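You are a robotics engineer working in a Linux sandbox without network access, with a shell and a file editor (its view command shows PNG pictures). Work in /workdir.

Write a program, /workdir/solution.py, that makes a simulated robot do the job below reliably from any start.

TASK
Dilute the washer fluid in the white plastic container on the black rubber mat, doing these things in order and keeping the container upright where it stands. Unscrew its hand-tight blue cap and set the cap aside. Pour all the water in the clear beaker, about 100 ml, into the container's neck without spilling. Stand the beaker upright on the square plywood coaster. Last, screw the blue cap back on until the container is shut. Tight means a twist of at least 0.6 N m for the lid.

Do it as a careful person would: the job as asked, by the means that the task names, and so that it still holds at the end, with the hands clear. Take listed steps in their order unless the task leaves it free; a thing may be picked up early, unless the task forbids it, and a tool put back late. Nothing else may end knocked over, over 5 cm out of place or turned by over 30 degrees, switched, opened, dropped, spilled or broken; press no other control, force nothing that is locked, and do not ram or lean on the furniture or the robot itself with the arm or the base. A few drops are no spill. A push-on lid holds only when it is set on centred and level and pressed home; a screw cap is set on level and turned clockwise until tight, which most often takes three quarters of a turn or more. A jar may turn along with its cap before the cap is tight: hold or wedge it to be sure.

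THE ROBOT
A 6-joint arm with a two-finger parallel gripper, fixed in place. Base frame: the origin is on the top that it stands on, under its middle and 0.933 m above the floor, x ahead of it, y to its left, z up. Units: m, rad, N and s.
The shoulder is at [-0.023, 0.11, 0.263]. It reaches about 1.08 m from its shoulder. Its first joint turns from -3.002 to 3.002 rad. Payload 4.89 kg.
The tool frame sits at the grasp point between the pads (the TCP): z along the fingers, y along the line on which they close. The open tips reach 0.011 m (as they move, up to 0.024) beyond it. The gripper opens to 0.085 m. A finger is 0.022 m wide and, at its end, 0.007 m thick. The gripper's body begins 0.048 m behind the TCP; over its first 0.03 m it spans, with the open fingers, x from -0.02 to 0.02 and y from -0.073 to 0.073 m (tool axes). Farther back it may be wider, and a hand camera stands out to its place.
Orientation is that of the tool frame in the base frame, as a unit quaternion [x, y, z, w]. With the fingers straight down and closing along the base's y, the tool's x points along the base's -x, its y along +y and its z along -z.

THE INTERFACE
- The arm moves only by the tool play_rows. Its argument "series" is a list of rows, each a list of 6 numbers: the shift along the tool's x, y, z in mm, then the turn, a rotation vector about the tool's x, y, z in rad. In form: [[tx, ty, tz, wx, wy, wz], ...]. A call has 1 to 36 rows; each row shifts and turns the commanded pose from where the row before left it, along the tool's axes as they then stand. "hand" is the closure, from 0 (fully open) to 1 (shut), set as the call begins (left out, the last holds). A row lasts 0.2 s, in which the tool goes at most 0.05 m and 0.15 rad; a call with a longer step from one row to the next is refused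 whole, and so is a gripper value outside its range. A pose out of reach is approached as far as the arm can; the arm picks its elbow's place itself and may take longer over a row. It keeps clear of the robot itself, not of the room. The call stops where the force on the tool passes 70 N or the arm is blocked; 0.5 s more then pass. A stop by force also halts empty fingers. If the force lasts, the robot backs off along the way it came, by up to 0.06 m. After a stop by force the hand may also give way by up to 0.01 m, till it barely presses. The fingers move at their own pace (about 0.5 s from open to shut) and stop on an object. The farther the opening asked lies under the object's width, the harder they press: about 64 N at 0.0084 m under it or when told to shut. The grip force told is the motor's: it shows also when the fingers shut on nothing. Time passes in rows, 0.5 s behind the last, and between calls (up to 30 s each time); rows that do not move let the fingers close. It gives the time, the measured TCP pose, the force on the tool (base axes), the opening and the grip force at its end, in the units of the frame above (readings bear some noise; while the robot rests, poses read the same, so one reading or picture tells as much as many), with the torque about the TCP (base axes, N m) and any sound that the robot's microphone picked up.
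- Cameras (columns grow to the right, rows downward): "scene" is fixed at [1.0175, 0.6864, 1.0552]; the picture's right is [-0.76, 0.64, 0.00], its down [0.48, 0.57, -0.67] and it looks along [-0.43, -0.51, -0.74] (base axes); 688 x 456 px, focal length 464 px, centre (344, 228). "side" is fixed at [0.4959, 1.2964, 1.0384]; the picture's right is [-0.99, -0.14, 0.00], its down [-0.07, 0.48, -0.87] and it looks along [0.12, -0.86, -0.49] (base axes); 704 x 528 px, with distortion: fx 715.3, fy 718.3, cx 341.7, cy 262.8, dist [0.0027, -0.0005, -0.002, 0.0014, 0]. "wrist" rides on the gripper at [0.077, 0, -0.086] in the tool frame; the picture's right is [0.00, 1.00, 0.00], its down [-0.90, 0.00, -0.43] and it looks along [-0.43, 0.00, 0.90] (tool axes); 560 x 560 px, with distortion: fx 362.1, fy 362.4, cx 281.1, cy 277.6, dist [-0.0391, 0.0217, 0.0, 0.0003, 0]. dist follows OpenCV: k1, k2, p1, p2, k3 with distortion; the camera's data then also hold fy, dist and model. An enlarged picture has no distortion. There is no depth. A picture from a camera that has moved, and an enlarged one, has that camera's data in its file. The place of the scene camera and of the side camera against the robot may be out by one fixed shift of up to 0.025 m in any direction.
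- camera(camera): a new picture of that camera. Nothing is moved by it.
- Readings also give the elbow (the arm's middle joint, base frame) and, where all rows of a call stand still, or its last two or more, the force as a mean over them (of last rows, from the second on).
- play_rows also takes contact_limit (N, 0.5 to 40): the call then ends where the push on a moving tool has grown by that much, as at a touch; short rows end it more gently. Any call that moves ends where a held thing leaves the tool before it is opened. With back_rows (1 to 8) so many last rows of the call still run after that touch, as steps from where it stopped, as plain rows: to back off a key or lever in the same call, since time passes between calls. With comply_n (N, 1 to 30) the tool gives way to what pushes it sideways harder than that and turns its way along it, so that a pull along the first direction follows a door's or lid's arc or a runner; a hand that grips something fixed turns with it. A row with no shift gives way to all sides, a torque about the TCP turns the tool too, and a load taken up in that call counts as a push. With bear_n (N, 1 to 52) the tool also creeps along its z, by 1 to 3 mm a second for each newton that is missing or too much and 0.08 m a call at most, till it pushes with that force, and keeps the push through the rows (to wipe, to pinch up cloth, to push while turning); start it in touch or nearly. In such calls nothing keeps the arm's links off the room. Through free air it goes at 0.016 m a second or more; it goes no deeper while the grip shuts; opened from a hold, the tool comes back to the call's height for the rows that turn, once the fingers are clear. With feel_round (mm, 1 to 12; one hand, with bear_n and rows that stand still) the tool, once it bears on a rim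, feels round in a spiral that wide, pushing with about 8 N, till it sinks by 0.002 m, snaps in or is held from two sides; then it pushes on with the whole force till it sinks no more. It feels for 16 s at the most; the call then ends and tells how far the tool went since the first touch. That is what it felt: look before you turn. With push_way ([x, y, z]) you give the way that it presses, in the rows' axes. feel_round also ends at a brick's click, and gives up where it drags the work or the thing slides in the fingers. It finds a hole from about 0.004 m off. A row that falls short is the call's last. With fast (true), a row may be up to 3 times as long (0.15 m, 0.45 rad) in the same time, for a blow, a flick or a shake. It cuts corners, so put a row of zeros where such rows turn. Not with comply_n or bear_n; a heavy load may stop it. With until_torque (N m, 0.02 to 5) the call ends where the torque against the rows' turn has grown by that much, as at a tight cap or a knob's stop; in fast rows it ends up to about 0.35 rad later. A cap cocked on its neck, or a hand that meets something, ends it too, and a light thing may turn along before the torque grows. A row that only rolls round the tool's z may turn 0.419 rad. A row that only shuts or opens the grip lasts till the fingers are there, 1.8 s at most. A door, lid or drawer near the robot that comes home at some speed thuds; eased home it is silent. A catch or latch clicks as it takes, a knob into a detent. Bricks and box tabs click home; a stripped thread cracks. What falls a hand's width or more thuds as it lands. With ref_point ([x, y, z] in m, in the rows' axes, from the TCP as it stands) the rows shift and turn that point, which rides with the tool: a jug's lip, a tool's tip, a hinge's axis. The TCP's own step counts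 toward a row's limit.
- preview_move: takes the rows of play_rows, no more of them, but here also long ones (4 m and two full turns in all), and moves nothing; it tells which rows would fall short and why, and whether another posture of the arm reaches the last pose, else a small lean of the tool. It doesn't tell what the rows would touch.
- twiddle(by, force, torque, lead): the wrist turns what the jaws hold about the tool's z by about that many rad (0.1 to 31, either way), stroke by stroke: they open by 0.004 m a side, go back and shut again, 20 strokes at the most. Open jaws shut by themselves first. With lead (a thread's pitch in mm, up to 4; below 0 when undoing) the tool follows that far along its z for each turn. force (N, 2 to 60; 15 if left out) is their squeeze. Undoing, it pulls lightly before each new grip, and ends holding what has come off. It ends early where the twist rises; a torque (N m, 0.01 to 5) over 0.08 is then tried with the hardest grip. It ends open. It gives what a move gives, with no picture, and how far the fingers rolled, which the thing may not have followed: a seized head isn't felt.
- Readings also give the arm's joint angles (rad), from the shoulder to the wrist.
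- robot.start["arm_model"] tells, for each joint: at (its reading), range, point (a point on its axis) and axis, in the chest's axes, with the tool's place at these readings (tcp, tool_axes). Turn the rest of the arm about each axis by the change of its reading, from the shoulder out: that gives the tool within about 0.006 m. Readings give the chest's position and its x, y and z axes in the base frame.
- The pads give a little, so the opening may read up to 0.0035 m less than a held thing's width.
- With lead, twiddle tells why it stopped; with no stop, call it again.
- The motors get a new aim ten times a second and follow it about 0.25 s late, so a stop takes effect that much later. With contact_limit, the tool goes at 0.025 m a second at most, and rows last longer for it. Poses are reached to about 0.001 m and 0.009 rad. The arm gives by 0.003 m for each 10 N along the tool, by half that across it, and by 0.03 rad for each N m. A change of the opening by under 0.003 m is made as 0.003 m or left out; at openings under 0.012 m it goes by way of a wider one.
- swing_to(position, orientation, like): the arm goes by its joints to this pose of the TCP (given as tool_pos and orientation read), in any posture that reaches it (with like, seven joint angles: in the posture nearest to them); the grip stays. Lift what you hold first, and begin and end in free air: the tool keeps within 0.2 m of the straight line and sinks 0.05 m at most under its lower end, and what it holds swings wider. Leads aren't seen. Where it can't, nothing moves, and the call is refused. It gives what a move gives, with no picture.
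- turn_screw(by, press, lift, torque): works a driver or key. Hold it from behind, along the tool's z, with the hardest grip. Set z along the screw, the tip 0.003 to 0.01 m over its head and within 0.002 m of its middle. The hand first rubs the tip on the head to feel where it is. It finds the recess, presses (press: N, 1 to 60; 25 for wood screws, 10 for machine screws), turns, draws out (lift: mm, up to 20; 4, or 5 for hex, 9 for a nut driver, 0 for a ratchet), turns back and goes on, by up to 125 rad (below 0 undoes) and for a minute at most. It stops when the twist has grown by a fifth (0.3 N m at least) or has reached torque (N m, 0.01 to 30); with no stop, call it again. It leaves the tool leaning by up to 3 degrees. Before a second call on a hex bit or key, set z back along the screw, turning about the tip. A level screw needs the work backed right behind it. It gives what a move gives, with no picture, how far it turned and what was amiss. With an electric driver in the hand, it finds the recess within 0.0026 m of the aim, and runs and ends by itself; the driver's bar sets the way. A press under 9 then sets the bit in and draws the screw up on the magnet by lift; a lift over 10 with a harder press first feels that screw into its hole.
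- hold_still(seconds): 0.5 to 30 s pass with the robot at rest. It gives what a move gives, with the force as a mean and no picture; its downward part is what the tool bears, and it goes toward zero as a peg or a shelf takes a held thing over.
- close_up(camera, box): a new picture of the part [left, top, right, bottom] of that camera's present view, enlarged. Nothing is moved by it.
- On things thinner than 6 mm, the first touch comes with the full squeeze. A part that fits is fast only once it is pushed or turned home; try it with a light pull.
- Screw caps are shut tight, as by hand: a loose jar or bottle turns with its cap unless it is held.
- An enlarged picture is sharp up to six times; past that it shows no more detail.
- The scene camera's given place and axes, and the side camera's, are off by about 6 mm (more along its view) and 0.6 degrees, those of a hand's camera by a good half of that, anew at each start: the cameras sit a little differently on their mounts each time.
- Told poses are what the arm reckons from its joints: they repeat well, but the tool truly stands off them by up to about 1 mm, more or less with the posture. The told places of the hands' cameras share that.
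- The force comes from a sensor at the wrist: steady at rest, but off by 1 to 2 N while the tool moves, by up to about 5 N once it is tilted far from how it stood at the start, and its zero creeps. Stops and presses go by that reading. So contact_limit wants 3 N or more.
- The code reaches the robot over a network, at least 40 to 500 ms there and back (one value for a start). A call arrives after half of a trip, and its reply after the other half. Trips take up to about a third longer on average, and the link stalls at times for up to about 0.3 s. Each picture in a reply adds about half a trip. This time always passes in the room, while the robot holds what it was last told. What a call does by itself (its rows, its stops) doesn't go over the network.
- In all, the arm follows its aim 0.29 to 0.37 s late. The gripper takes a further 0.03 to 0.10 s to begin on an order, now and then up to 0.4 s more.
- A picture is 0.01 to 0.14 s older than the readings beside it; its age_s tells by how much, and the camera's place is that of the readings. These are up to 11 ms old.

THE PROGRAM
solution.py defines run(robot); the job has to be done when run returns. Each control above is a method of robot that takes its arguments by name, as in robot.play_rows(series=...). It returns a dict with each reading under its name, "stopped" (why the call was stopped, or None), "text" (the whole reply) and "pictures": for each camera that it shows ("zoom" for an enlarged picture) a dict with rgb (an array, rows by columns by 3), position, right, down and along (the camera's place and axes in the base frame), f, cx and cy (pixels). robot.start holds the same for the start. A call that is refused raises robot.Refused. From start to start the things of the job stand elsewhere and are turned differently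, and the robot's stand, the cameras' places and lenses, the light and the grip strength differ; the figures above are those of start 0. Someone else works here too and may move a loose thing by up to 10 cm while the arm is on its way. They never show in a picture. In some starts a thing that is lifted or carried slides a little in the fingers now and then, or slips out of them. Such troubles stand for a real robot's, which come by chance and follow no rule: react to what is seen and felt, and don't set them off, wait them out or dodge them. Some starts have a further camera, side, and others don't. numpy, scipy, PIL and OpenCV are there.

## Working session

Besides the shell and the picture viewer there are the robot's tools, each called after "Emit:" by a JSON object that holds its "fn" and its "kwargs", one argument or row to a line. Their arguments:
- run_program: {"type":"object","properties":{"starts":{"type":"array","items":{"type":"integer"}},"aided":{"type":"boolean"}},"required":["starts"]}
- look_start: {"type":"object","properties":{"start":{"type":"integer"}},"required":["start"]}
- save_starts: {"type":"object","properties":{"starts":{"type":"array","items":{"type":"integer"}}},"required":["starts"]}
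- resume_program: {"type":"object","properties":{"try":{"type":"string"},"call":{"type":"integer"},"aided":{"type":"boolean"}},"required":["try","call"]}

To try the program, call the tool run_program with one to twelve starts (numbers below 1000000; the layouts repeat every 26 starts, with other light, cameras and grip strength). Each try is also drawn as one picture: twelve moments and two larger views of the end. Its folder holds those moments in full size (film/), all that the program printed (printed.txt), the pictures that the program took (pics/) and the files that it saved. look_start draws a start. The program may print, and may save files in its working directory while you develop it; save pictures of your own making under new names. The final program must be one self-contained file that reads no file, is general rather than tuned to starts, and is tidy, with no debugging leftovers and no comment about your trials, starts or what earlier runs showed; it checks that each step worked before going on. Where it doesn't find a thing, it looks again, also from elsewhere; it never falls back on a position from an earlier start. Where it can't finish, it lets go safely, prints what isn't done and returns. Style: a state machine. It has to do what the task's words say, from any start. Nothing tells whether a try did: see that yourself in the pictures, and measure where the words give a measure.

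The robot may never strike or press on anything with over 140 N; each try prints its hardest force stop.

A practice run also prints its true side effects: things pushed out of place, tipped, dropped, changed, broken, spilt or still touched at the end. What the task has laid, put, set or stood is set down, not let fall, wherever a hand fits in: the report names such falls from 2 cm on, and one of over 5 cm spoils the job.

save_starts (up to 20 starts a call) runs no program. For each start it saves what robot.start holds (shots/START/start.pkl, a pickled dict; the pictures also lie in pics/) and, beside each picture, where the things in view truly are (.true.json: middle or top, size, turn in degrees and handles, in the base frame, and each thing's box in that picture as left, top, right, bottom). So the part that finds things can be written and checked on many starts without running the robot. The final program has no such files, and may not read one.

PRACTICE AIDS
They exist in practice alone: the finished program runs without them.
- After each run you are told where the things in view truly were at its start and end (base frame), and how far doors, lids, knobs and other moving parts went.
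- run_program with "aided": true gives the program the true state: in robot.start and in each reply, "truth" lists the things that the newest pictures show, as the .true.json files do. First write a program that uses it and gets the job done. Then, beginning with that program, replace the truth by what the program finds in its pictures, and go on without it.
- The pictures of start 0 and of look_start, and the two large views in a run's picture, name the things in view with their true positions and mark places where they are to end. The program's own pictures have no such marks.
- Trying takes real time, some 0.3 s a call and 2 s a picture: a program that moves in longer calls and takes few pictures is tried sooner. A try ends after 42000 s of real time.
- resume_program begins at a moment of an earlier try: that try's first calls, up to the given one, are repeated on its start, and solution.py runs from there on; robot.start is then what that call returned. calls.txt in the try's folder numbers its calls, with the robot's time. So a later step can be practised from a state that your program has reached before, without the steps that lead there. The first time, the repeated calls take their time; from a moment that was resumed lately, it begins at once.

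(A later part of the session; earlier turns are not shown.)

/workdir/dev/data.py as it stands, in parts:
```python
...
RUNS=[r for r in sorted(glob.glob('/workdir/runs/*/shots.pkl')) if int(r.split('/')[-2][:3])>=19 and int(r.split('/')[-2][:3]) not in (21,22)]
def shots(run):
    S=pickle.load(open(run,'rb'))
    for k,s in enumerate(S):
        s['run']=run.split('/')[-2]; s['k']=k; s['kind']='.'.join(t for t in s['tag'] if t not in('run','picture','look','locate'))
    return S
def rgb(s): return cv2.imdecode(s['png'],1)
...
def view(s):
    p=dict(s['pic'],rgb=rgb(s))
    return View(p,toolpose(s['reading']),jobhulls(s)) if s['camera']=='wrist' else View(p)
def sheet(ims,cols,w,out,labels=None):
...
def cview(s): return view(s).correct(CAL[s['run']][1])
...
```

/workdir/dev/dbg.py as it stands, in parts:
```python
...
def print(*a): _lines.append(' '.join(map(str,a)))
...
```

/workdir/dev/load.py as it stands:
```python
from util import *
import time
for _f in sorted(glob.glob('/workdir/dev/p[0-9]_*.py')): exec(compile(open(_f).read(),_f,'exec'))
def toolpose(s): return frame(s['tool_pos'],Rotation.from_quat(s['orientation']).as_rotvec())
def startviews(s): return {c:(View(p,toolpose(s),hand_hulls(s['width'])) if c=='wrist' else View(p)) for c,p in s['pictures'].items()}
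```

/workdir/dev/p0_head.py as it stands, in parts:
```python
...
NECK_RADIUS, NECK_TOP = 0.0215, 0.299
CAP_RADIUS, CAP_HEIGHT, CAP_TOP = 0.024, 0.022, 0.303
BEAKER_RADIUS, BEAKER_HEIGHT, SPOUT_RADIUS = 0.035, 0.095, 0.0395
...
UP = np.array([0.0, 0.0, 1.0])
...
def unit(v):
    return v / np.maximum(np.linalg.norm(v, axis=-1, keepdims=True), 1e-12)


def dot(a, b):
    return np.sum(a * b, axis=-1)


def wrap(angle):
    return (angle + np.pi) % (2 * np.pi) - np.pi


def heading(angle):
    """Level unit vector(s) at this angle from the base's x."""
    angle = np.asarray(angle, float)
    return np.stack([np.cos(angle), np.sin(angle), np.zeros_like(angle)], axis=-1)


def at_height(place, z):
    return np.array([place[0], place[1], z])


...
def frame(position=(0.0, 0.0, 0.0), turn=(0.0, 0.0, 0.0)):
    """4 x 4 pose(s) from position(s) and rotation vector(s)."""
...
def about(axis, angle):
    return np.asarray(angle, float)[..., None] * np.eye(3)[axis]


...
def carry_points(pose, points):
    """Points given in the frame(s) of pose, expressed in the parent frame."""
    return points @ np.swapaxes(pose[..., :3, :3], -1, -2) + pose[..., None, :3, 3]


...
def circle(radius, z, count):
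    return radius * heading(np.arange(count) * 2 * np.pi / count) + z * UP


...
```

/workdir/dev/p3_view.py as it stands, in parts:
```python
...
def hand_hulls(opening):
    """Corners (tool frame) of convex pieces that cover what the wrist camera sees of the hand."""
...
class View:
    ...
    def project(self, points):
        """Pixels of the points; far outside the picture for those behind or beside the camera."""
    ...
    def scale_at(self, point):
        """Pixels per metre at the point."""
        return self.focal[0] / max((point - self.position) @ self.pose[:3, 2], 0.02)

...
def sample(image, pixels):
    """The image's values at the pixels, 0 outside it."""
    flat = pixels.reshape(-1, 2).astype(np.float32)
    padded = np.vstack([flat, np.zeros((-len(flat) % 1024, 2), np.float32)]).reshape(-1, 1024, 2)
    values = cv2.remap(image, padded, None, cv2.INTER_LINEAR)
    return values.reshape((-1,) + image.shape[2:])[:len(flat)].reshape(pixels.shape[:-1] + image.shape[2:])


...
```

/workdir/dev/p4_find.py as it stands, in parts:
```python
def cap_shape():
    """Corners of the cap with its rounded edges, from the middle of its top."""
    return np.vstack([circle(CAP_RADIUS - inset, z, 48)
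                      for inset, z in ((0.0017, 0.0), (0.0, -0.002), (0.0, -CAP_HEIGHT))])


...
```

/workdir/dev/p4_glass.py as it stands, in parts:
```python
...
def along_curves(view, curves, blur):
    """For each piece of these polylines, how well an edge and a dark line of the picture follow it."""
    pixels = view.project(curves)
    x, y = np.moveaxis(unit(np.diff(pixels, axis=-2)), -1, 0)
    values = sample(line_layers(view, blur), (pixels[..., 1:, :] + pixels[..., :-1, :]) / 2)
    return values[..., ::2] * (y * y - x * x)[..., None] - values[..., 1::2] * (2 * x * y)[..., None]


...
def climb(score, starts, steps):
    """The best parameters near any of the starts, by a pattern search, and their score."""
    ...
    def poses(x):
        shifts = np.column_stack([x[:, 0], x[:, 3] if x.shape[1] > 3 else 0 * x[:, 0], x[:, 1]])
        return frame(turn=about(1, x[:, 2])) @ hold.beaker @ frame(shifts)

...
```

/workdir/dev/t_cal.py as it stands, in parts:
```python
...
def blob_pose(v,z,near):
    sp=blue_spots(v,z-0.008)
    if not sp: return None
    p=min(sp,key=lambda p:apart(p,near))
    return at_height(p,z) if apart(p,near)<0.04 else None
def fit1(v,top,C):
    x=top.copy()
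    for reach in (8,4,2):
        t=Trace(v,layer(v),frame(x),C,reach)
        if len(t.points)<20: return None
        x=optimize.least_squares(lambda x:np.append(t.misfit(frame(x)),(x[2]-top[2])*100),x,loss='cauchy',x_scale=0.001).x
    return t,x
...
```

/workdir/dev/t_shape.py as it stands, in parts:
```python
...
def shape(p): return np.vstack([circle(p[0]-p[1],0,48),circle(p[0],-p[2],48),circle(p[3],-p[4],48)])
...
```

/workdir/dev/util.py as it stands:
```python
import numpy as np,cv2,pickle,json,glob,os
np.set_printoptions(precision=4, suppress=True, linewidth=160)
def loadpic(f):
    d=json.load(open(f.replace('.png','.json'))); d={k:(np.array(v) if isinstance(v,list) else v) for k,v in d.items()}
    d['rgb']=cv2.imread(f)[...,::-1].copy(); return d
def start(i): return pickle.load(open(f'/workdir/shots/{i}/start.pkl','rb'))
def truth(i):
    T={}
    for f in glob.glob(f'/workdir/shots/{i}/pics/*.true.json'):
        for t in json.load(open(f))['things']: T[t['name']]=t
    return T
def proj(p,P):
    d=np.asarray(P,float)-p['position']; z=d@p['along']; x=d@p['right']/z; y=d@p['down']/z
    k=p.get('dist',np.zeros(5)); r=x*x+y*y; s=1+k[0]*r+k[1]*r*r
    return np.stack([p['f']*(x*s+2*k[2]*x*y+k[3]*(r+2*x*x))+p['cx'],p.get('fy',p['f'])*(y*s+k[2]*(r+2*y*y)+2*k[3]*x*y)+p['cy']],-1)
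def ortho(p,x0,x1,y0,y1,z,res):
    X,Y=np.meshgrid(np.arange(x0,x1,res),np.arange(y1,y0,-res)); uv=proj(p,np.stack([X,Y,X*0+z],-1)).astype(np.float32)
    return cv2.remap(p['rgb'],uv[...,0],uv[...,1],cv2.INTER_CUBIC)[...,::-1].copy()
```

View /tmp/a.png

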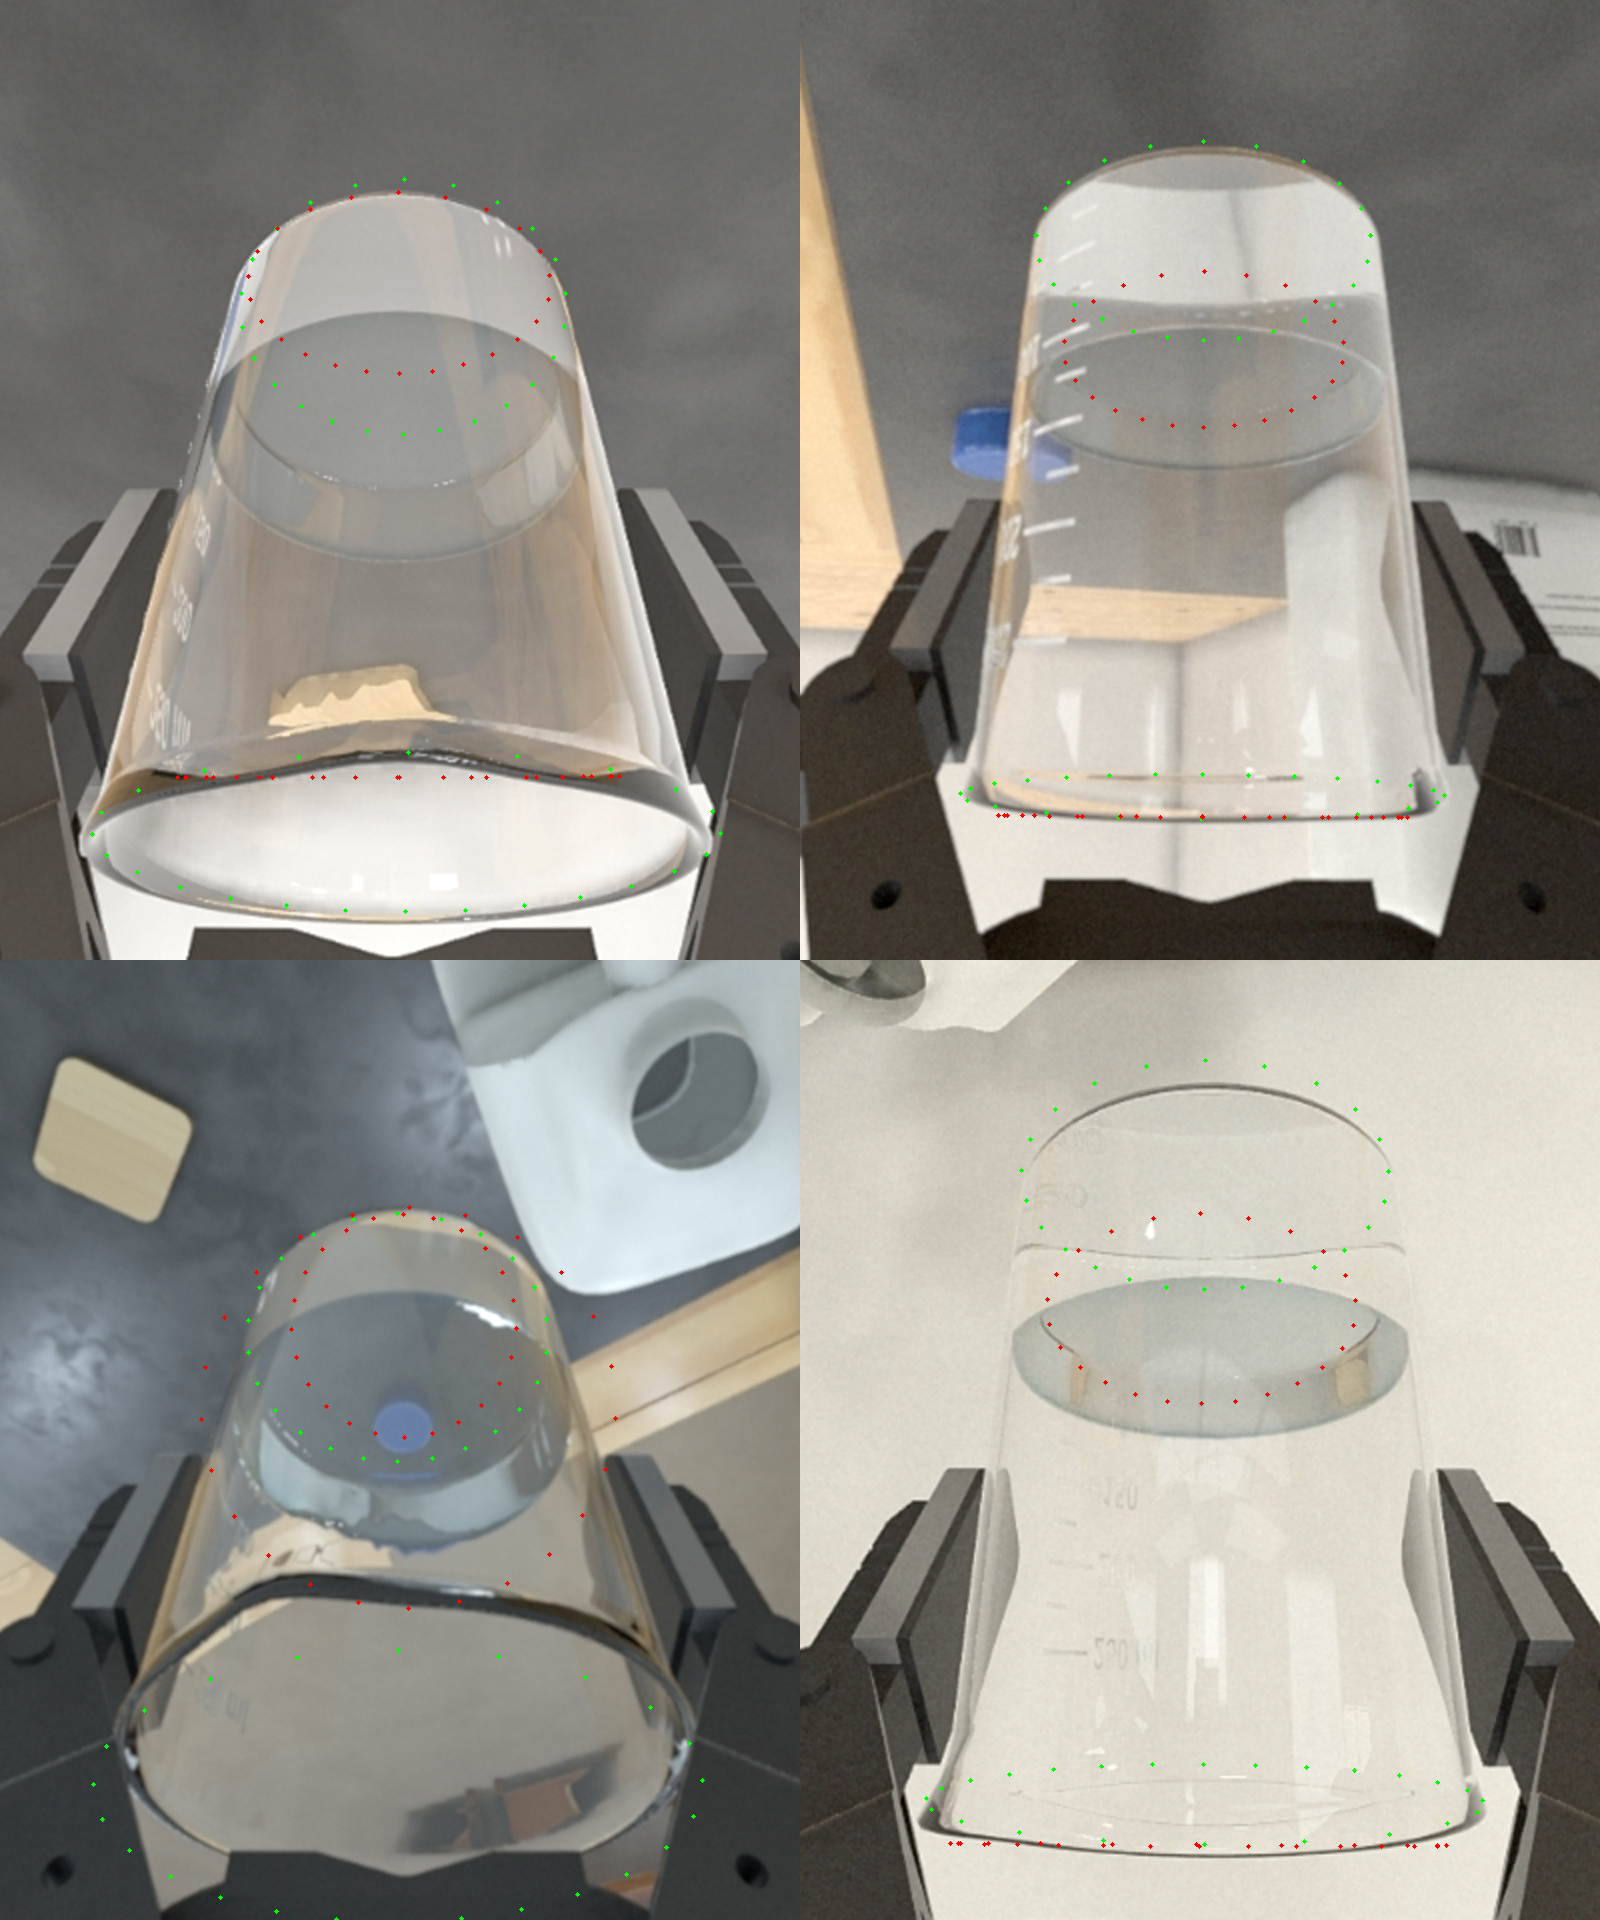

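```bash
cd /workdir/dev; cat > t_ih3.py <<'E'
from data import *
import load,sys
def parts(view,poses,blur):
    radius, rounding = BEAKER_RADIUS - 0.001, 0.004
    eye = np.einsum("nij,ni->nj", poses[:, :3, :3], view.position - poses[:, :3, 3])[:, None]
    half = np.arccos(radius / np.maximum(np.linalg.norm(eye[..., :2], axis=-1), radius))
    facing=np.arctan2(eye[..., 1], eye[..., 0])
    outward = heading(facing + half * np.linspace(-1, 1, 15))
    core = (radius - rounding) * outward + rounding * UP
    sight = eye - core
    foot = core + rounding * unit(np.abs(sight[..., 2:]) * outward - np.maximum(dot(sight, outward) - rounding, 0)[..., None] * UP)
    wall = np.linspace(0.0, 0.085, 11)[1:, None] * UP
    body = np.concatenate([foot[:, :1] + wall[::-1], foot, foot[:, -1:] + wall], axis=1)
    rim=0.0345*heading(facing+np.hstack([half*np.linspace(-1,1,17),half+(np.pi-half)*np.linspace(0,2,17)[1:]]))+0.095*UP
    R, B = (along_curves(view, carry_points(poses, curve), blur) for curve in (rim, body)); B=B[...,0]
    sep=np.clip((eye[:,0,2]-0.095)/0.01,0,1)
    return np.column_stack([B[:,10:24].mean(1),(B[:,5:10].mean(1)+B[:,24:29].mean(1))/2,(B[:,:5].mean(1)+B[:,29:].mean(1))/2,R[:,:16].mean(1),R[:,16:].mean(1),sep])
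G=np.mgrid[-.016:.0161:.002,-.03:.0301:.002,-.044:.0081:.001].reshape(3,-1).T
def gp(G): return frame(np.column_stack([G[:,1],0*G[:,0],G[:,2]]),about(1,(G[:,0]-G[:,1])/0.095))
if __name__=='__main__':
  out=[]
  for r in RUNS[1:][int(sys.argv[1])::2]:
    S=shots(r); H0=None; n=0
    for s in S:
        if not s['job'] or not s['job']['hold'] : continue
        if H0 is None: H0=s['job']['hold']['beaker']
        if s['kind'] not in ('take_beaker.check_hold','pour.check_hold','pour','stand_beaker.check_hold','stand_beaker'): continue
        n+=1
        if n>5: break
        v=cview(s); v.hulls=hand_hulls(s['reading']['width'])[:1]; t=s['truth']['water beaker']
        P=v.tool@H0@gp(G); F=parts(v,P,1.6)
        c=carry_points(P,np.array([[0,0,.0475]]))[:,0]; err=(c-t['centre'])@(v.tool@H0)[:3,:3]
        out.append((s['run'],s['kind'],F.astype(np.float16),np.column_stack([err[:,0]*1000,err[:,2]*1000,np.degrees(np.arccos(P[:,2,2]))-t['tilt']]).astype(np.float16)))
  pickle.dump(out,open(f'/tmp/ih{sys.argv[1]}.pkl','wb'))
E
(python3 t_ih3.py 0 & python3 t_ih3.py 1; wait); cat > t_ih4.py <<'E'
from t_ih3 import *
D=sum((pickle.load(open(f'/tmp/ih{k}.pkl','rb')) for k in (0,1)),[])
def ev(f,show=False):
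    E=[]
    for run,kind,F,err in D:
        F=F.astype(np.float32); sc=f(F); k=sc.argmax(); E.append(err[k].astype(float))
        if show and (np.abs(E[-1]-[0,1,0])>[3,2.5,2.2]).any(): print(run,kind,E[-1],G[k]*1000,F[k].round(2))
    E=np.array(E); print('bad',(np.abs(E)>[5,5,4]).any(1).sum(),'of',len(E),'median',np.median(E,0),'mad',np.mean(np.minimum(np.abs(E-np.median(E,0)),5),0))
for w in ([1,1,1,1,0,0,0],[1,1,1,1,1,0,0],[1,1,0,1,1,0,0],[1,1,1,1,0,1,0],[1,1,1,1,1,1,1],[1,1,.5,1,1,1,1],[2,1,.5,1,1,1,1],[1,1,.5,.5,1,.5,1]):
    print(w,end=' '); ev(lambda F:F[:,:5]@np.array(w[:5])+F[:,7]*(F[:,5:7]@np.array(w[5:])))
w=[1,1,.5,1,1,1,1]; ev(lambda F:F[:,:5]@np.array(w[:5])+F[:,7]*(F[:,5:7]@np.array(w[5:])),True)
E
python3 t_ih4.py
```

```text
[1, 1, 1, 1, 0, 0, 0] bad 13 of 86 median [1.5688 0.3774 1.2974] mad [1.6818 1.2124 1.817 ]
[1, 1, 1, 1, 1, 0, 0] bad 11 of 86 median [1.6021 0.282  1.3911] mad [1.6149 1.1828 1.7326]
[1, 1, 0, 1, 1, 0, 0] bad 13 of 86 median [1.6357 0.2946 1.502 ] mad [1.7145 1.1654 1.726 ]
[1, 1, 1, 1, 0, 1, 0] bad 7 of 86 median [1.2544 0.6152 0.4122] mad [1.4517 0.744  1.5852]
[1, 1, 1, 1, 1, 1, 1] bad 7 of 86 median [1.3481 0.5498 0.3708] mad [1.4428 0.7876 1.5579]
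[1, 1, 0.5, 1, 1, 1, 1] bad 5 of 86 median [1.2969 0.5552 0.583 ] mad [1.4737 0.7659 1.5493]
[2, 1, 0.5, 1, 1, 1, 1] bad 5 of 86 median [1.2437 0.5256 1.0713] mad [1.5528 0.7965 1.6266]
[1, 1, 0.5, 0.5, 1, 0.5, 1] bad 8 of 86 median [1.3799 0.475  1.1631] mad [1.5081 0.8518 1.6972]
020_start2 pour.check_hold [3.4531 0.6304 0.2086] [4. 4. 1.] [0.79 0.78 0.9  0.78 0.2  0.74 0.29 1.  ]
023_start11 pour.check_hold [ 1.9893 -0.7236  3.7012] [ 6.  0. -1.] [ 0.85  0.52  0.75  0.63  0.22 -0.09 -0.03  0.  ]
023_start11 stand_beaker [2.9238 0.1396 2.3672] [6. 2. 0.] [ 0.78  0.43  0.73  0.68  0.18 -0.05 -0.03  0.  ]
023_start13 take_beaker.check_hold [1.1084 0.832  2.5039] [4. 0. 1.] [0.69 0.49 0.63 0.69 0.17 0.17 0.03 0.  ]
023_start13 pour.check_hold [ 3.8691 -0.0258 -1.9258] [ 6.  4. -1.] [ 0.79  0.38  0.69  0.76  0.23 -0.14 -0.02  0.  ]
023_start17 pour [3.7871 1.1895 1.3604] [4. 4. 0.] [0.59 0.74 0.85 0.85 0.29 0.25 0.04 0.  ]
023_start17 stand_beaker.check_hold [ 2.959  -0.7168 -2.8633] [ 4.  4. -3.] [ 0.71  0.22  0.83  0.77  0.33 -0.08 -0.01  0.  ]
023_start17 stand_beaker [ 4.1406  0.4819 -1.4727] [ 4.  6. -2.] [ 0.61  0.31  0.8   0.83  0.34 -0.06 -0.    0.  ]
023_start5 take_beaker.check_hold [ 0.6265 -0.6187  3.627 ] [ 4. -2.  0.] [0.91 0.81 0.7  0.8  0.28 0.04 0.01 0.  ]
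023_start5 pour.check_hold [ 0.2499 -0.1682  2.4844] [ 2. -2.  0.] [0.83 0.61 0.87 0.82 0.28 0.09 0.04 0.  ]
023_start5 pour [ 0.895  -1.3252  3.6543] [ 4. -2. -1.] [0.91 0.79 0.88 0.85 0.28 0.38 0.09 0.  ]
023_start5 stand_beaker.check_hold [ 1.1201 -0.2186  3.6523] [ 4. -2.  0.] [0.89 0.66 0.8  0.78 0.24 0.22 0.06 0.  ]
023_start8 take_beaker.check_hold [-0.1229  0.3398  2.3301] [ 4.  0. -1.] [ 0.71  0.62  0.68  0.85  0.29  0.04 -0.    0.  ]
023_start8 stand_beaker.check_hold [-3.1094  0.6001 -0.2407] [-6.  2. -5.] [0.93 0.77 0.78 0.78 0.3  0.47 0.1  0.65]
023_start8 stand_beaker [-3.4512  0.6968  0.1664] [-10.   2.  -6.] [0.91 0.9  0.78 0.78 0.32 0.55 0.18 1.  ]
020_start1 take_beaker.check_hold [2.4512 0.9224 2.5391] [4. 0. 0.] [0.88 0.69 0.72 0.72 0.23 0.22 0.06 0.  ]
020_start1 stand_beaker.check_hold [3.002  1.668  0.2937] [2. 2. 1.] [0.77 0.51 0.73 0.67 0.2  0.59 0.12 0.  ]
020_start13 take_beaker.check_hold [0.4419 0.3943 3.4043] [ 4. -2.  0.] [0.84 0.47 0.67 0.63 0.15 0.19 0.05 0.  ]
023_start12 pour.check_hold [ 3.8438 -0.2705  1.5479] [6. 2. 0.] [ 0.76  0.32  0.81  0.85  0.32 -0.04 -0.    0.  ]
023_start12 pour [ 3.4707 -0.1841  3.1602] [6. 0. 0.] [0.84 0.82 0.77 0.76 0.27 0.33 0.09 0.  ]
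023_start12 stand_beaker [ 3.7715 -0.1697  0.5171] [ 6.  2. -1.] [ 0.71  0.48  0.71  0.82  0.27 -0.03 -0.01  0.  ]
023_start14 take_beaker.check_hold [ 6.2188 -0.5942  6.0234] [12.  2. -1.] [ 0.93  0.74  0.78  0.59  0.15  0.05 -0.01  0.  ]
023_start14 pour.check_hold [3.8594 0.2798 3.5371] [8. 2. 0.] [0.85 0.83 0.89 0.63 0.12 0.69 0.15 0.  ]
023_start14 stand_beaker.check_hold [1.6602 0.7227 2.4941] [4. 0. 1.] [0.86 0.31 0.73 0.88 0.23 0.14 0.05 0.  ]
023_start16 take_beaker.check_hold [ 3.7422 -2.8418  1.1904] [ 6.  4. -6.] [0.72 0.77 0.74 0.79 0.27 0.22 0.04 1.  ]
023_start16 pour.check_hold [  3.4609 -42.2812  24.2188] [-16.  24. -44.] [0.93 0.93 0.93 0.91 0.35 0.23 0.07 1.  ]
023_start16 pour [ 2.7227 -2.7637  0.4209] [ 4.  4. -9.] [0.82 0.84 0.78 0.79 0.29 0.35 0.08 1.  ]
023_start16 stand_beaker.check_hold [  3.6309 -40.6875  21.9531] [-16.  22. -44.] [0.92 0.83 0.72 0.87 0.16 0.1  0.03 1.  ]
023_start16 stand_beaker [  4.2891 -37.5938  23.25  ] [-16.  24. -40.] [0.89 0.88 0.88 0.91 0.31 0.18 0.06 1.  ]
023_start4 take_beaker.check_hold [2.6836 0.0887 3.4395] [6. 0. 0.] [0.66 0.48 0.69 0.77 0.24 0.19 0.03 0.  ]
023_start4 pour.check_hold [ 4.293  -0.1151  3.5566] [8. 2. 0.] [ 0.86  0.51  0.81  0.87  0.31 -0.08 -0.02  0.  ]
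023_start4 stand_beaker.check_hold [3.3047 0.3303 2.5527] [6. 2. 0.] [ 0.95  0.57  0.76  0.84  0.33 -0.06 -0.01  0.  ]
023_start4 stand_beaker [ 4.6758 -0.2261  2.8145] [8. 2. 0.] [ 0.85  0.82  0.74  0.86  0.34 -0.09 -0.01  0.  ]
023_start6 stand_beaker.check_hold [6.3008 1.4307 1.4648] [10.  6.  1.] [0.24 0.41 0.65 0.63 0.19 0.3  0.09 0.  ]
023_start9 take_beaker.check_hold [1.0312 0.4731 3.6348] [ 4. -2. -1.] [0.72 0.05 0.48 0.73 0.18 0.32 0.09 0.  ]
023_start9 pour [ 0.7471 -0.6685  3.6191] [ 4. -2. -2.] [0.72 0.64 0.83 0.74 0.25 0.58 0.12 0.  ]
023_start9 stand_beaker.check_hold [-0.4756  0.5293  2.4062] [ 2. -2. -1.] [0.79 0.35 0.64 0.74 0.18 0.28 0.09 0.  ]
023_start9 stand_beaker [ 1.1406 -0.0241  3.5371] [ 4. -2. -1.] [0.73 0.42 0.58 0.71 0.2  0.41 0.11 0.  ]
bad 5 of 86 median [1.2969 0.5552 0.583 ] mad [1.4737 0.7659 1.5493]
```

```bash
cd /workdir/dev; cat > t_ih5.py <<'E'
from data import *
import load,sys
def parts(view,poses,blur,p,spout):
    rounding = p[4]
    eye = np.einsum("nij,ni->nj", poses[:, :3, :3], view.position - poses[:, :3, 3])[:, None]
    half = np.arccos(p[0] / np.maximum(np.linalg.norm(eye[..., :2], axis=-1), p[0]))
    facing=np.arctan2(eye[..., 1], eye[..., 0])
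    outward = heading(facing + half * np.linspace(-1, 1, 15))
    core = (p[0] - rounding) * outward + rounding * UP
    sight = eye - core
    foot = core + rounding * unit(np.abs(sight[..., 2:]) * outward - np.maximum(dot(sight, outward) - rounding, 0)[..., None] * UP)
    k=np.linspace(0.0, 1, 11)[1:, None]; wall = k*0.085 * UP
    body = np.concatenate([foot[:, :1] + wall[::-1]+k[::-1]*(p[1]-p[0])*outward[:,:1], foot, foot[:, -1:] + wall+k*(p[1]-p[0])*outward[:,-1:]], axis=1)
    b=facing+np.hstack([half*np.linspace(-1,1,17),half+(np.pi-half)*np.linspace(0,2,17)[1:]])
    bulge=np.clip(1-np.abs(wrap(b-spout))/0.53,0,1)**1.8
    rim=(p[2]+0.0038*bulge)[...,None]*heading(b)+(p[3]+p[5]*bulge)[...,None]*UP
    R, B = (along_curves(view, carry_points(poses, curve), blur) for curve in (rim, body)); B=B[...,0]
    sep=np.clip((eye[:,0,2]-0.095)/0.01,0,1)
    return np.column_stack([B[:,10:24].mean(1),(B[:,5:10].mean(1)+B[:,24:29].mean(1))/2,(B[:,:5].mean(1)+B[:,29:].mean(1))/2,R[:,:16].mean(1),R[:,16:].mean(1),sep])
def total(F,w=np.array([1,1,.7,1,1,1,1])): return (F[:,:5]@w[:5]+F[:,7]*(F[:,5:7]@w[5:]))/w[:5].sum()
def cases(sel=None):
  for r in RUNS[1:]:
    S=shots(r); H0=None; n=0
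    for s in S:
        if not s['job'] or not s['job']['hold'] : continue
        if H0 is None: H0=s['job']['hold']['beaker']; sp=wrap(s['job']['hold']['spout']+np.pi)
        if s['kind'] not in ('take_beaker.check_hold','pour.check_hold','pour','stand_beaker.check_hold','stand_beaker'): continue
        n+=1
        if n>5: break
        if sel and not sel(s): continue
        v=cview(s); v.hulls=hand_hulls(s['reading']['width'])[:1]; yield v,H0,sp,s
if __name__=='__main__':
    C=list(cases(lambda s:s['kind'] in('take_beaker.check_hold','pour.check_hold') and s['truth']['water beaker']['tilt']==0 and s['run'][4:] not in('start0','start16','start15')))
    print(len(C))
    # the fingers push the beaker sideways only: x is the planned one within a millimetre or two
    p=np.array([.034,.033,.0345,.095,.004,0]); X=np.zeros((len(C),3))
    for it in range(3):
        for k,(v,H,sp,s) in enumerate(C):
            X[k],_=climb(lambda x:total(parts(v,v.tool@H@frame(x),1.6,p,sp))-0.01*(x[:,0]/.002)**2,np.array([X[k],[0,0,.001],[0,0,-.001],[.002,0,0],[-.002,0,0]]),[.0005]*3)
        X[:,0]-=X[:,0].mean()
        f=lambda p:-np.mean([total(parts(v,(v.tool@H@frame(x))[None],1.6,p,sp))[0] for (v,H,sp,s),x in zip(C,X)])
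        o=optimize.minimize(f,p,method='Nelder-Mead',options=dict(initial_simplex=p+np.vstack([np.zeros(6),np.eye(6)*.0007]),maxfev=150)); p=o.x
        print(p*1000,o.fun,X.mean(0)*1000,X.std(0)*1000)
E
time python3 t_ih5.py
```

```text
23
[33.9054 32.5237 34.015  94.9936  4.7989  0.0193] -0.7295677463794108 [ 0.     -0.0924  0.5761] [1.3377 0.9031 0.6274]
[33.8884 32.5949 33.9629 95.0116  4.7093  0.0406] -0.7303538089554 [ 0.     -0.1087  0.5761] [1.3337 0.9091 0.622 ]
[33.8884 32.5949 33.9629 95.0116  4.7093  0.0406] -0.7304925917164111 [ 0.     -0.1033  0.5761] [1.3402 0.9161 0.622 ]
real	0m14.315s
user	0m13.777s
sys	0m0.622s
```

```bash
cd /workdir/dev; cat > t_ih6.py <<'E'
from t_ih5 import *
p=np.array([.0339,.0326,.034,.095,.0047,0])
def gp(G): return frame(np.column_stack([G[:,1],G[:,3] if G.shape[1]>3 else 0*G[:,0],G[:,2]]),about(1,(G[:,0]-G[:,1])/0.095))
G=np.mgrid[-.016:.0161:.004,-.03:.0301:.003,-.044:.0081:.0013].reshape(3,-1).T
E=[]
for n,(v,H,sp,s) in enumerate(cases()):
    if n%2!=int(sys.argv[1]): continue
    t=s['truth']['water beaker']
    def score(x,blur): 
        far=((x[:,0]-x[:,1])/0.02)**2+(x[:,0]/0.015)**2+(x[:,2]/0.04)**2
        return total(parts(v,v.tool@H@gp(x),blur,p,sp))-0.15*np.sqrt(far+0.05)
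    x,_=climb(lambda x:score(x,2.0),G[np.argsort(-score(G,2.5))[:30]],[.002,.0015,.0007])
    x,b=climb(lambda x:score(x,1.4),np.append(x,0)[None],[.001,.001,.0005,.0005])
    P=v.tool@H@gp(x[None])[0]; c=carry_points(P,np.array([[0,0,.0475]]))[0]; e=(c-t['centre'])@(v.tool@H)[:3,:3]*1000
    E.append([e[0],e[2],np.degrees(np.arccos(P[2,2]))-t['tilt'],b])
    if (np.abs(E[-1][:3]-np.array([0,1,0]))>[3,2.5,2.2]).any() or b<0.5: print(s['run'],s['kind'],np.round(E[-1],2),(x*1000).round(1),t['tilt'])
print(np.mean(E,0),np.std(E,0))
E
(python3 t_ih6.py 0 >/tmp/o0 & python3 t_ih6.py 1 > /tmp/o1; wait; cat /tmp/o0 /tmp/o1)
```

```text
020_start10 stand_beaker [ 0.63  0.62 -4.54  0.62] [-4.  -3.3 -4.9 -2. ] 5
023_start8 take_beaker.check_hold [-3.62  1.13  0.09  0.74] [-1.5 -1.5 -0.3  1.9] 0
023_start8 stand_beaker [-4.26  0.58  0.09  0.78] [-10.8   1.1  -6.1   0.8] 7
[-0.5926  0.8779 -0.031   0.7218] [1.3363 0.48   0.8766 0.1047]
023_start16 pour [-0.15 -2.16  0.28  0.86] [ 1.   1.3 -8.4  1.5] 47
023_start8 pour.check_hold [-3.22  1.37 -0.57  0.64] [-0.8 -1.2 -0.4 -1.4] 1
023_start8 stand_beaker.check_hold [-3.92  0.89  0.59  0.76] [-7.5  1.9 -4.6  0.4] 5
[-0.3186  0.9217 -0.0264  0.7245] [1.2484 0.7143 0.6633 0.1058]
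```

```bash
cd /workdir/dev; python3 - <<'E'
from data import *
ims=[];lab=[]
for r in RUNS[1:]:
    S=shots(r)
    for kind in ('pour.locate_neck','set_cap_on.locate_neck'):
        ss=[s for s in S if s['kind']==kind]
        if not ss: continue
        s=ss[0]; v=cview(s); t=s['truth']['washer fluid container']; c=at_height(t['centre'],NECK_TOP); h=int(v.scale_at(c)*0.05); p=v.project(c)
        im=cv2.getRectSubPix(v.rgb,(2*h,2*h),tuple(map(float,p))); im=cv2.resize(im,(240,240),interpolation=cv2.INTER_CUBIC)
        for q in (v.project(c+circle(0.0205,0,12))-p+h)*120/h: cv2.circle(im,tuple(np.round(q).astype(int).tolist()),1,(255,0,0),-1)
        ims.append(im); lab.append(s['run'][4:]+' %d,%d %d'%(*p,np.degrees(np.arcsin(unit(v.position-c)[2]))))
sheet(ims[:40],8,240,'/tmp/a.png',lab)
E
```

```text
(no output)
```

View /tmp/a.png

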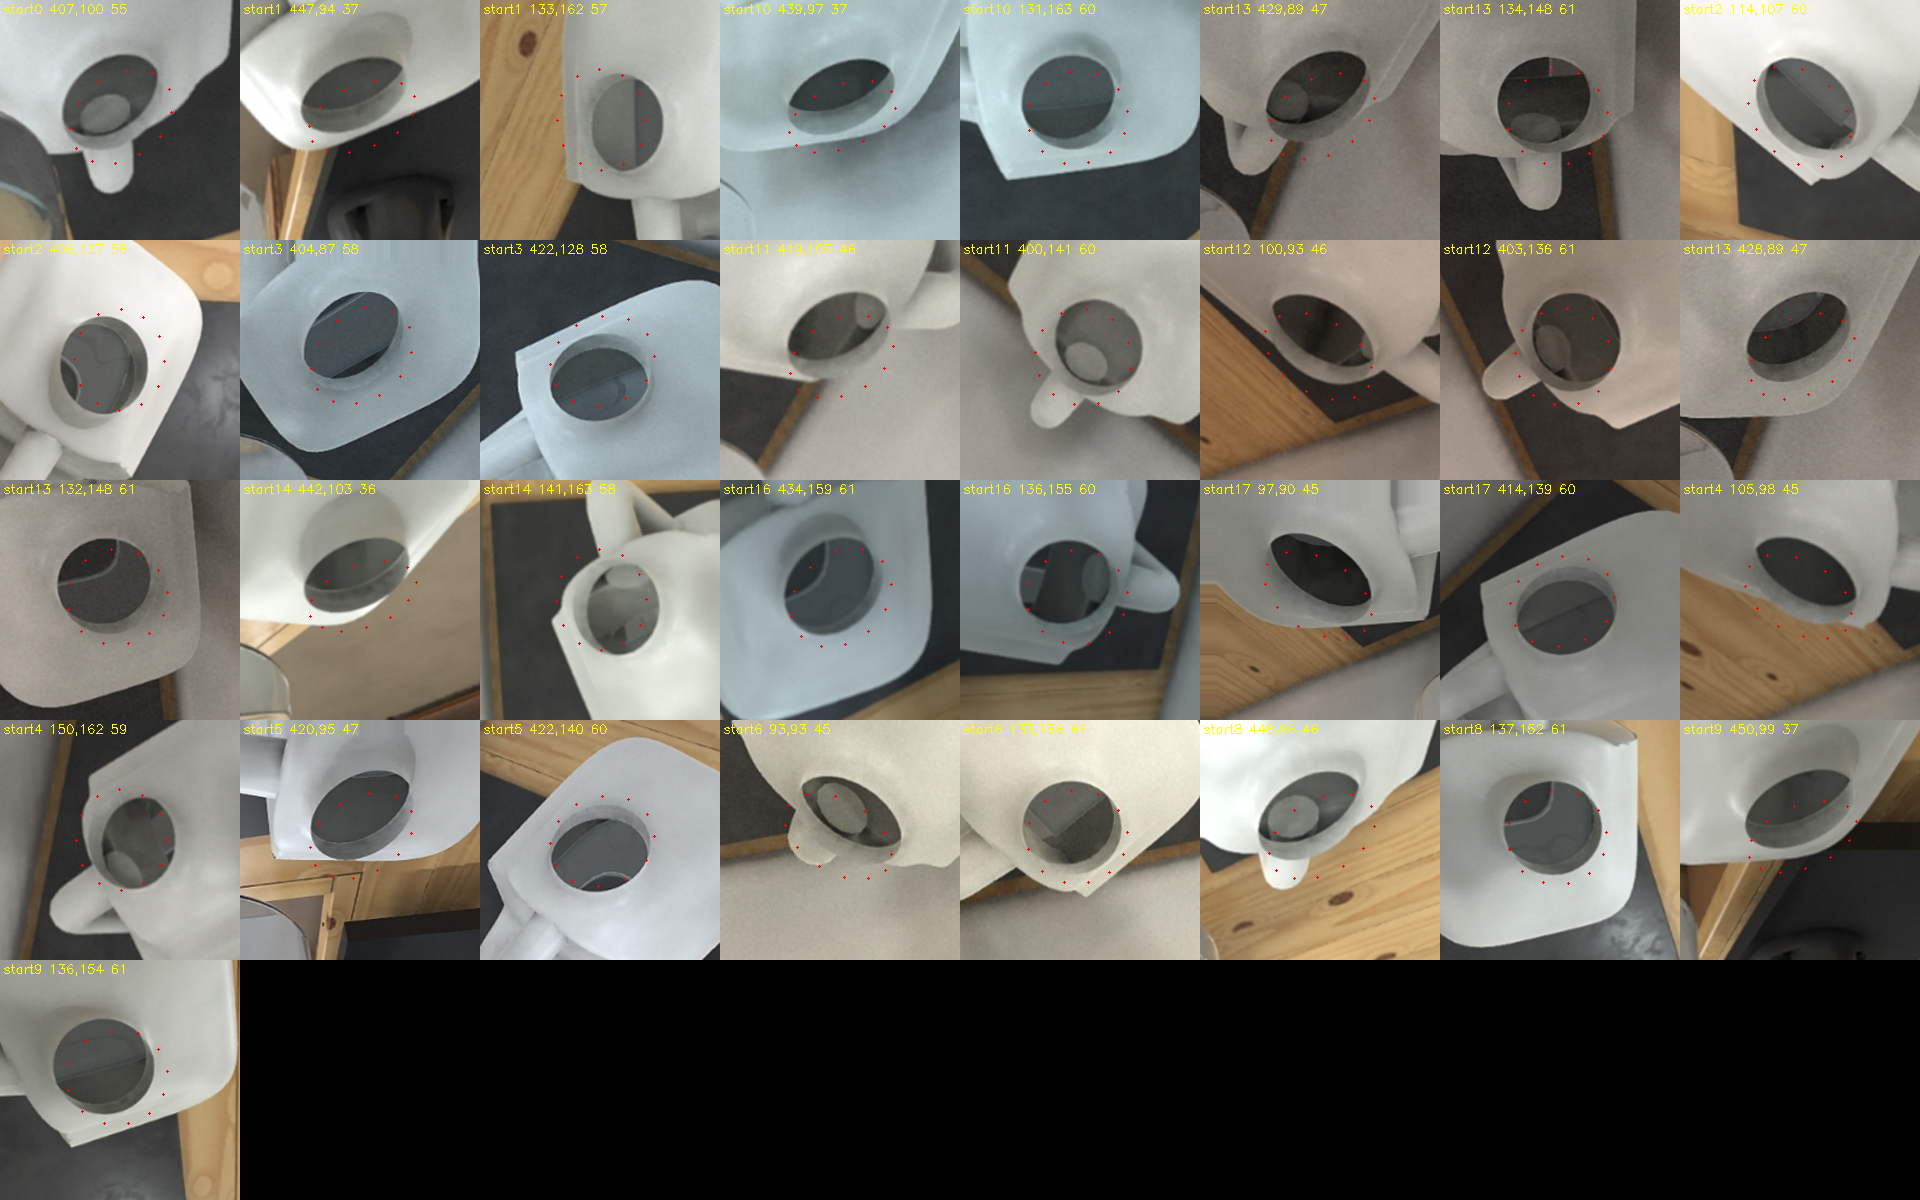

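```bash
cd /workdir/dev; cat > t_neck.py <<'E'
from data import *
from t_cal import blob_pose,fit1
C=[]
for r in RUNS[1:]:
    S=shots(r); s=[s for s in S if s['kind']=='unscrew.reach_cap'][0]; v=cview(s); tr=at_height(s['truth']['lid']['centre'],CAP_TOP)
    jug=fit1(v,blob_pose(v,CAP_TOP,tr),cap_shape())[1]
    for s in S:
        if s['kind'].endswith('locate_neck'):
            v=cview(s); g=cv2.GaussianBlur(v.rgb.astype(np.float32).mean(2),(0,0),.8); C.append((v,np.log(g+10),jug))
def sc(R,z,a0,a1):
    o=[]
    for v,g,j in C:
        d=v.position-j; b=np.arctan2(d[1],d[0])+np.radians(np.concatenate([np.linspace(a0,a1,12),-np.linspace(a0,a1,12)]))
        f=lambda r: sample(g,v.project(at_height(j,z)+r*heading(b)))
        o.append(np.mean(np.tanh(3*(f(R+.0006)-f(R-.0006)))))
    return np.mean(o)
Rs=np.arange(.0175,.0211,.0005); print('      ',Rs*1000)
for a in ((0,100),(110,180)):
  for z in np.arange(.284,.298,.001): print('%.3f'%z,np.array([sc(R,z,*a) for R in Rs]).round(2))
  print()
E
python3 t_neck.py
```

```text
       [17.5 18.  18.5 19.  19.5 20.  20.5 21. ]
0.284 [0.21 0.31 0.39 0.44 0.45 0.43 0.4  0.33]
0.285 [0.14 0.24 0.35 0.43 0.48 0.48 0.46 0.4 ]
0.286 [0.08 0.18 0.28 0.38 0.45 0.48 0.48 0.46]
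0.287 [0.04 0.11 0.21 0.32 0.4  0.45 0.47 0.46]
0.288 [0.04 0.07 0.15 0.25 0.35 0.41 0.43 0.43]
0.289 [0.05 0.07 0.11 0.19 0.29 0.35 0.38 0.4 ]
0.290 [0.06 0.07 0.1  0.15 0.23 0.29 0.33 0.36]
0.291 [0.06 0.08 0.11 0.14 0.18 0.24 0.28 0.32]
0.292 [0.07 0.09 0.11 0.13 0.16 0.19 0.24 0.28]
0.293 [0.07 0.09 0.11 0.13 0.14 0.16 0.2  0.23]
0.294 [0.08 0.09 0.1  0.12 0.13 0.15 0.16 0.19]
0.295 [0.08 0.09 0.1  0.11 0.12 0.13 0.14 0.16]
0.296 [0.09 0.09 0.09 0.1  0.11 0.11 0.12 0.13]
0.297 [0.09 0.09 0.09 0.09 0.1  0.11 0.11 0.11]
0.298 [0.08 0.09 0.09 0.09 0.1  0.1  0.1  0.1 ]

0.284 [0.25 0.23 0.21 0.18 0.16 0.15 0.16 0.18]
0.285 [0.22 0.2  0.17 0.15 0.15 0.17 0.19 0.21]
0.286 [0.19 0.17 0.15 0.16 0.18 0.21 0.23 0.23]
0.287 [0.17 0.16 0.17 0.2  0.22 0.23 0.22 0.19]
0.288 [0.17 0.19 0.21 0.22 0.22 0.2  0.16 0.13]
0.289 [0.2  0.2  0.21 0.2  0.17 0.14 0.11 0.09]
0.290 [0.19 0.18 0.17 0.14 0.12 0.1  0.09 0.06]
0.291 [0.16 0.14 0.12 0.11 0.1  0.08 0.05 0.01]
0.292 [ 0.12  0.11  0.1   0.09  0.08  0.04  0.   -0.03]
0.293 [ 0.1   0.1   0.09  0.07  0.03 -0.   -0.03 -0.04]
0.294 [ 0.09  0.08  0.06  0.02 -0.01 -0.03 -0.04 -0.04]
0.295 [ 0.08  0.05  0.02 -0.01 -0.03 -0.04 -0.04 -0.03]
0.296 [ 0.05  0.02 -0.01 -0.02 -0.03 -0.03 -0.03 -0.03]
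0.297 [ 0.02 -0.   -0.02 -0.03 -0.03 -0.02 -0.02 -0.02]
0.298 [-0.   -0.02 -0.02 -0.02 -0.02 -0.02 -0.02 -0.02]
```

```bash
cd /workdir/dev; cat > t_neck2.py <<'E'
from data import *
from t_cal import blob_pose,fit1
C=[]
for r in RUNS[1:]:
    S=shots(r); s=[s for s in S if s['kind']=='unscrew.reach_cap'][0]; v=cview(s); tr=at_height(s['truth']['lid']['centre'],CAP_TOP)
    jug=fit1(v,blob_pose(v,CAP_TOP,tr),cap_shape())[1]
    for s in S:
        if s['kind'].endswith('locate_neck'):
            v=cview(s); g=cv2.GaussianBlur(v.rgb.astype(np.float32).mean(2),(0,0),.8); C.append((v,np.log(g+10),jug,np.radians(s['truth']['washer fluid container']['yaw']),s))
def one(c,x,R,z,a=(0,110)):
    v,g,j,yaw,s=c; d=v.position-j; b=np.arctan2(d[1],d[0])+np.radians(np.concatenate([np.linspace(*a,12),-np.linspace(*a,12)]))
    ctr=at_height(j,z)+x[:,:1]*heading(yaw)+x[:,1:2]*heading(yaw+np.pi/2)
    f=lambda r: sample(g,v.project(ctr[:,None]+r*heading(b)))
    return np.mean(np.tanh(3*(f(R+.0006)-f(R-.0006))),axis=1)
G=np.mgrid[-.01:.0101:.001,-.01:.0101:.001].reshape(2,-1).T
for R,z in ((.018,.286),(.0185,.286),(.019,.286),(.0195,.286),(.02,.286),(.019,.284),(.019,.288),(.019,.29)):
    o=np.array([np.append(*climb(lambda x:one(c,x,R,z),G[np.argsort(-one(c,G,R,z))[:3]],[.0005,.0005])) for c in C])*[1000,1000,1]
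    print(R,z,o.mean(0),o.std(0))
E
python3 t_neck2.py
```

```text
0.018 0.286 [0.7159 0.3068 0.5863] [2.3347 2.0378 0.0503]
0.0185 0.286 [0.6023 0.4015 0.6211] [2.025  1.6242 0.054 ]
0.019 0.286 [0.6136 0.2235 0.6768] [1.5994 1.3816 0.0524]
0.0195 0.286 [0.553  0.1705 0.744 ] [1.2613 1.2208 0.059 ]
0.02 0.286 [0.5189 0.1061 0.7683] [1.0034 1.2178 0.0437]
0.019 0.284 [0.4053 0.0909 0.6454] [1.0633 1.2767 0.0543]
0.019 0.288 [0.7576 0.4545 0.7122] [2.389  1.856  0.0544]
0.019 0.29 [0.9659 0.6932 0.7431] [3.3049 2.5063 0.0563]
```

```bash
cd /workdir/dev; sed -i 's/^for R,z in .*/for R,z in itertools.product((.0198,.0202,.0206),(.285,.286,.287,.288)):/' t_neck2.py; python3 t_neck2.py
```

```text
0.0198 0.285 [0.4508 0.0189 0.7548] [0.946  1.1943 0.0562]
0.0198 0.286 [0.5417 0.1477 0.7608] [1.0707 1.221  0.0516]
0.0198 0.287 [0.6439 0.2538 0.7669] [1.3693 1.3083 0.0467]
0.0198 0.288 [0.7386 0.3674 0.7732] [1.7633 1.5135 0.0424]
0.0202 0.285 [ 0.3977 -0.0606  0.7708] [0.9777 1.315  0.0414]
0.0202 0.286 [0.4848 0.0492 0.7788] [0.9338 1.1962 0.0389]
0.0202 0.287 [0.5644 0.1629 0.7872] [1.0898 1.2043 0.0375]
0.0202 0.288 [0.6515 0.2765 0.7959] [1.4094 1.3098 0.0379]
0.0206 0.285 [ 0.3182 -0.1439  0.7948] [1.1678 1.471  0.0378]
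0.0206 0.286 [ 0.428  -0.0227  0.8009] [0.942  1.2923 0.0394]
0.0206 0.287 [0.4848 0.0909 0.8042] [0.9403 1.203  0.0415]
0.0206 0.288 [0.5947 0.2159 0.8047] [1.173  1.2085 0.0437]
```

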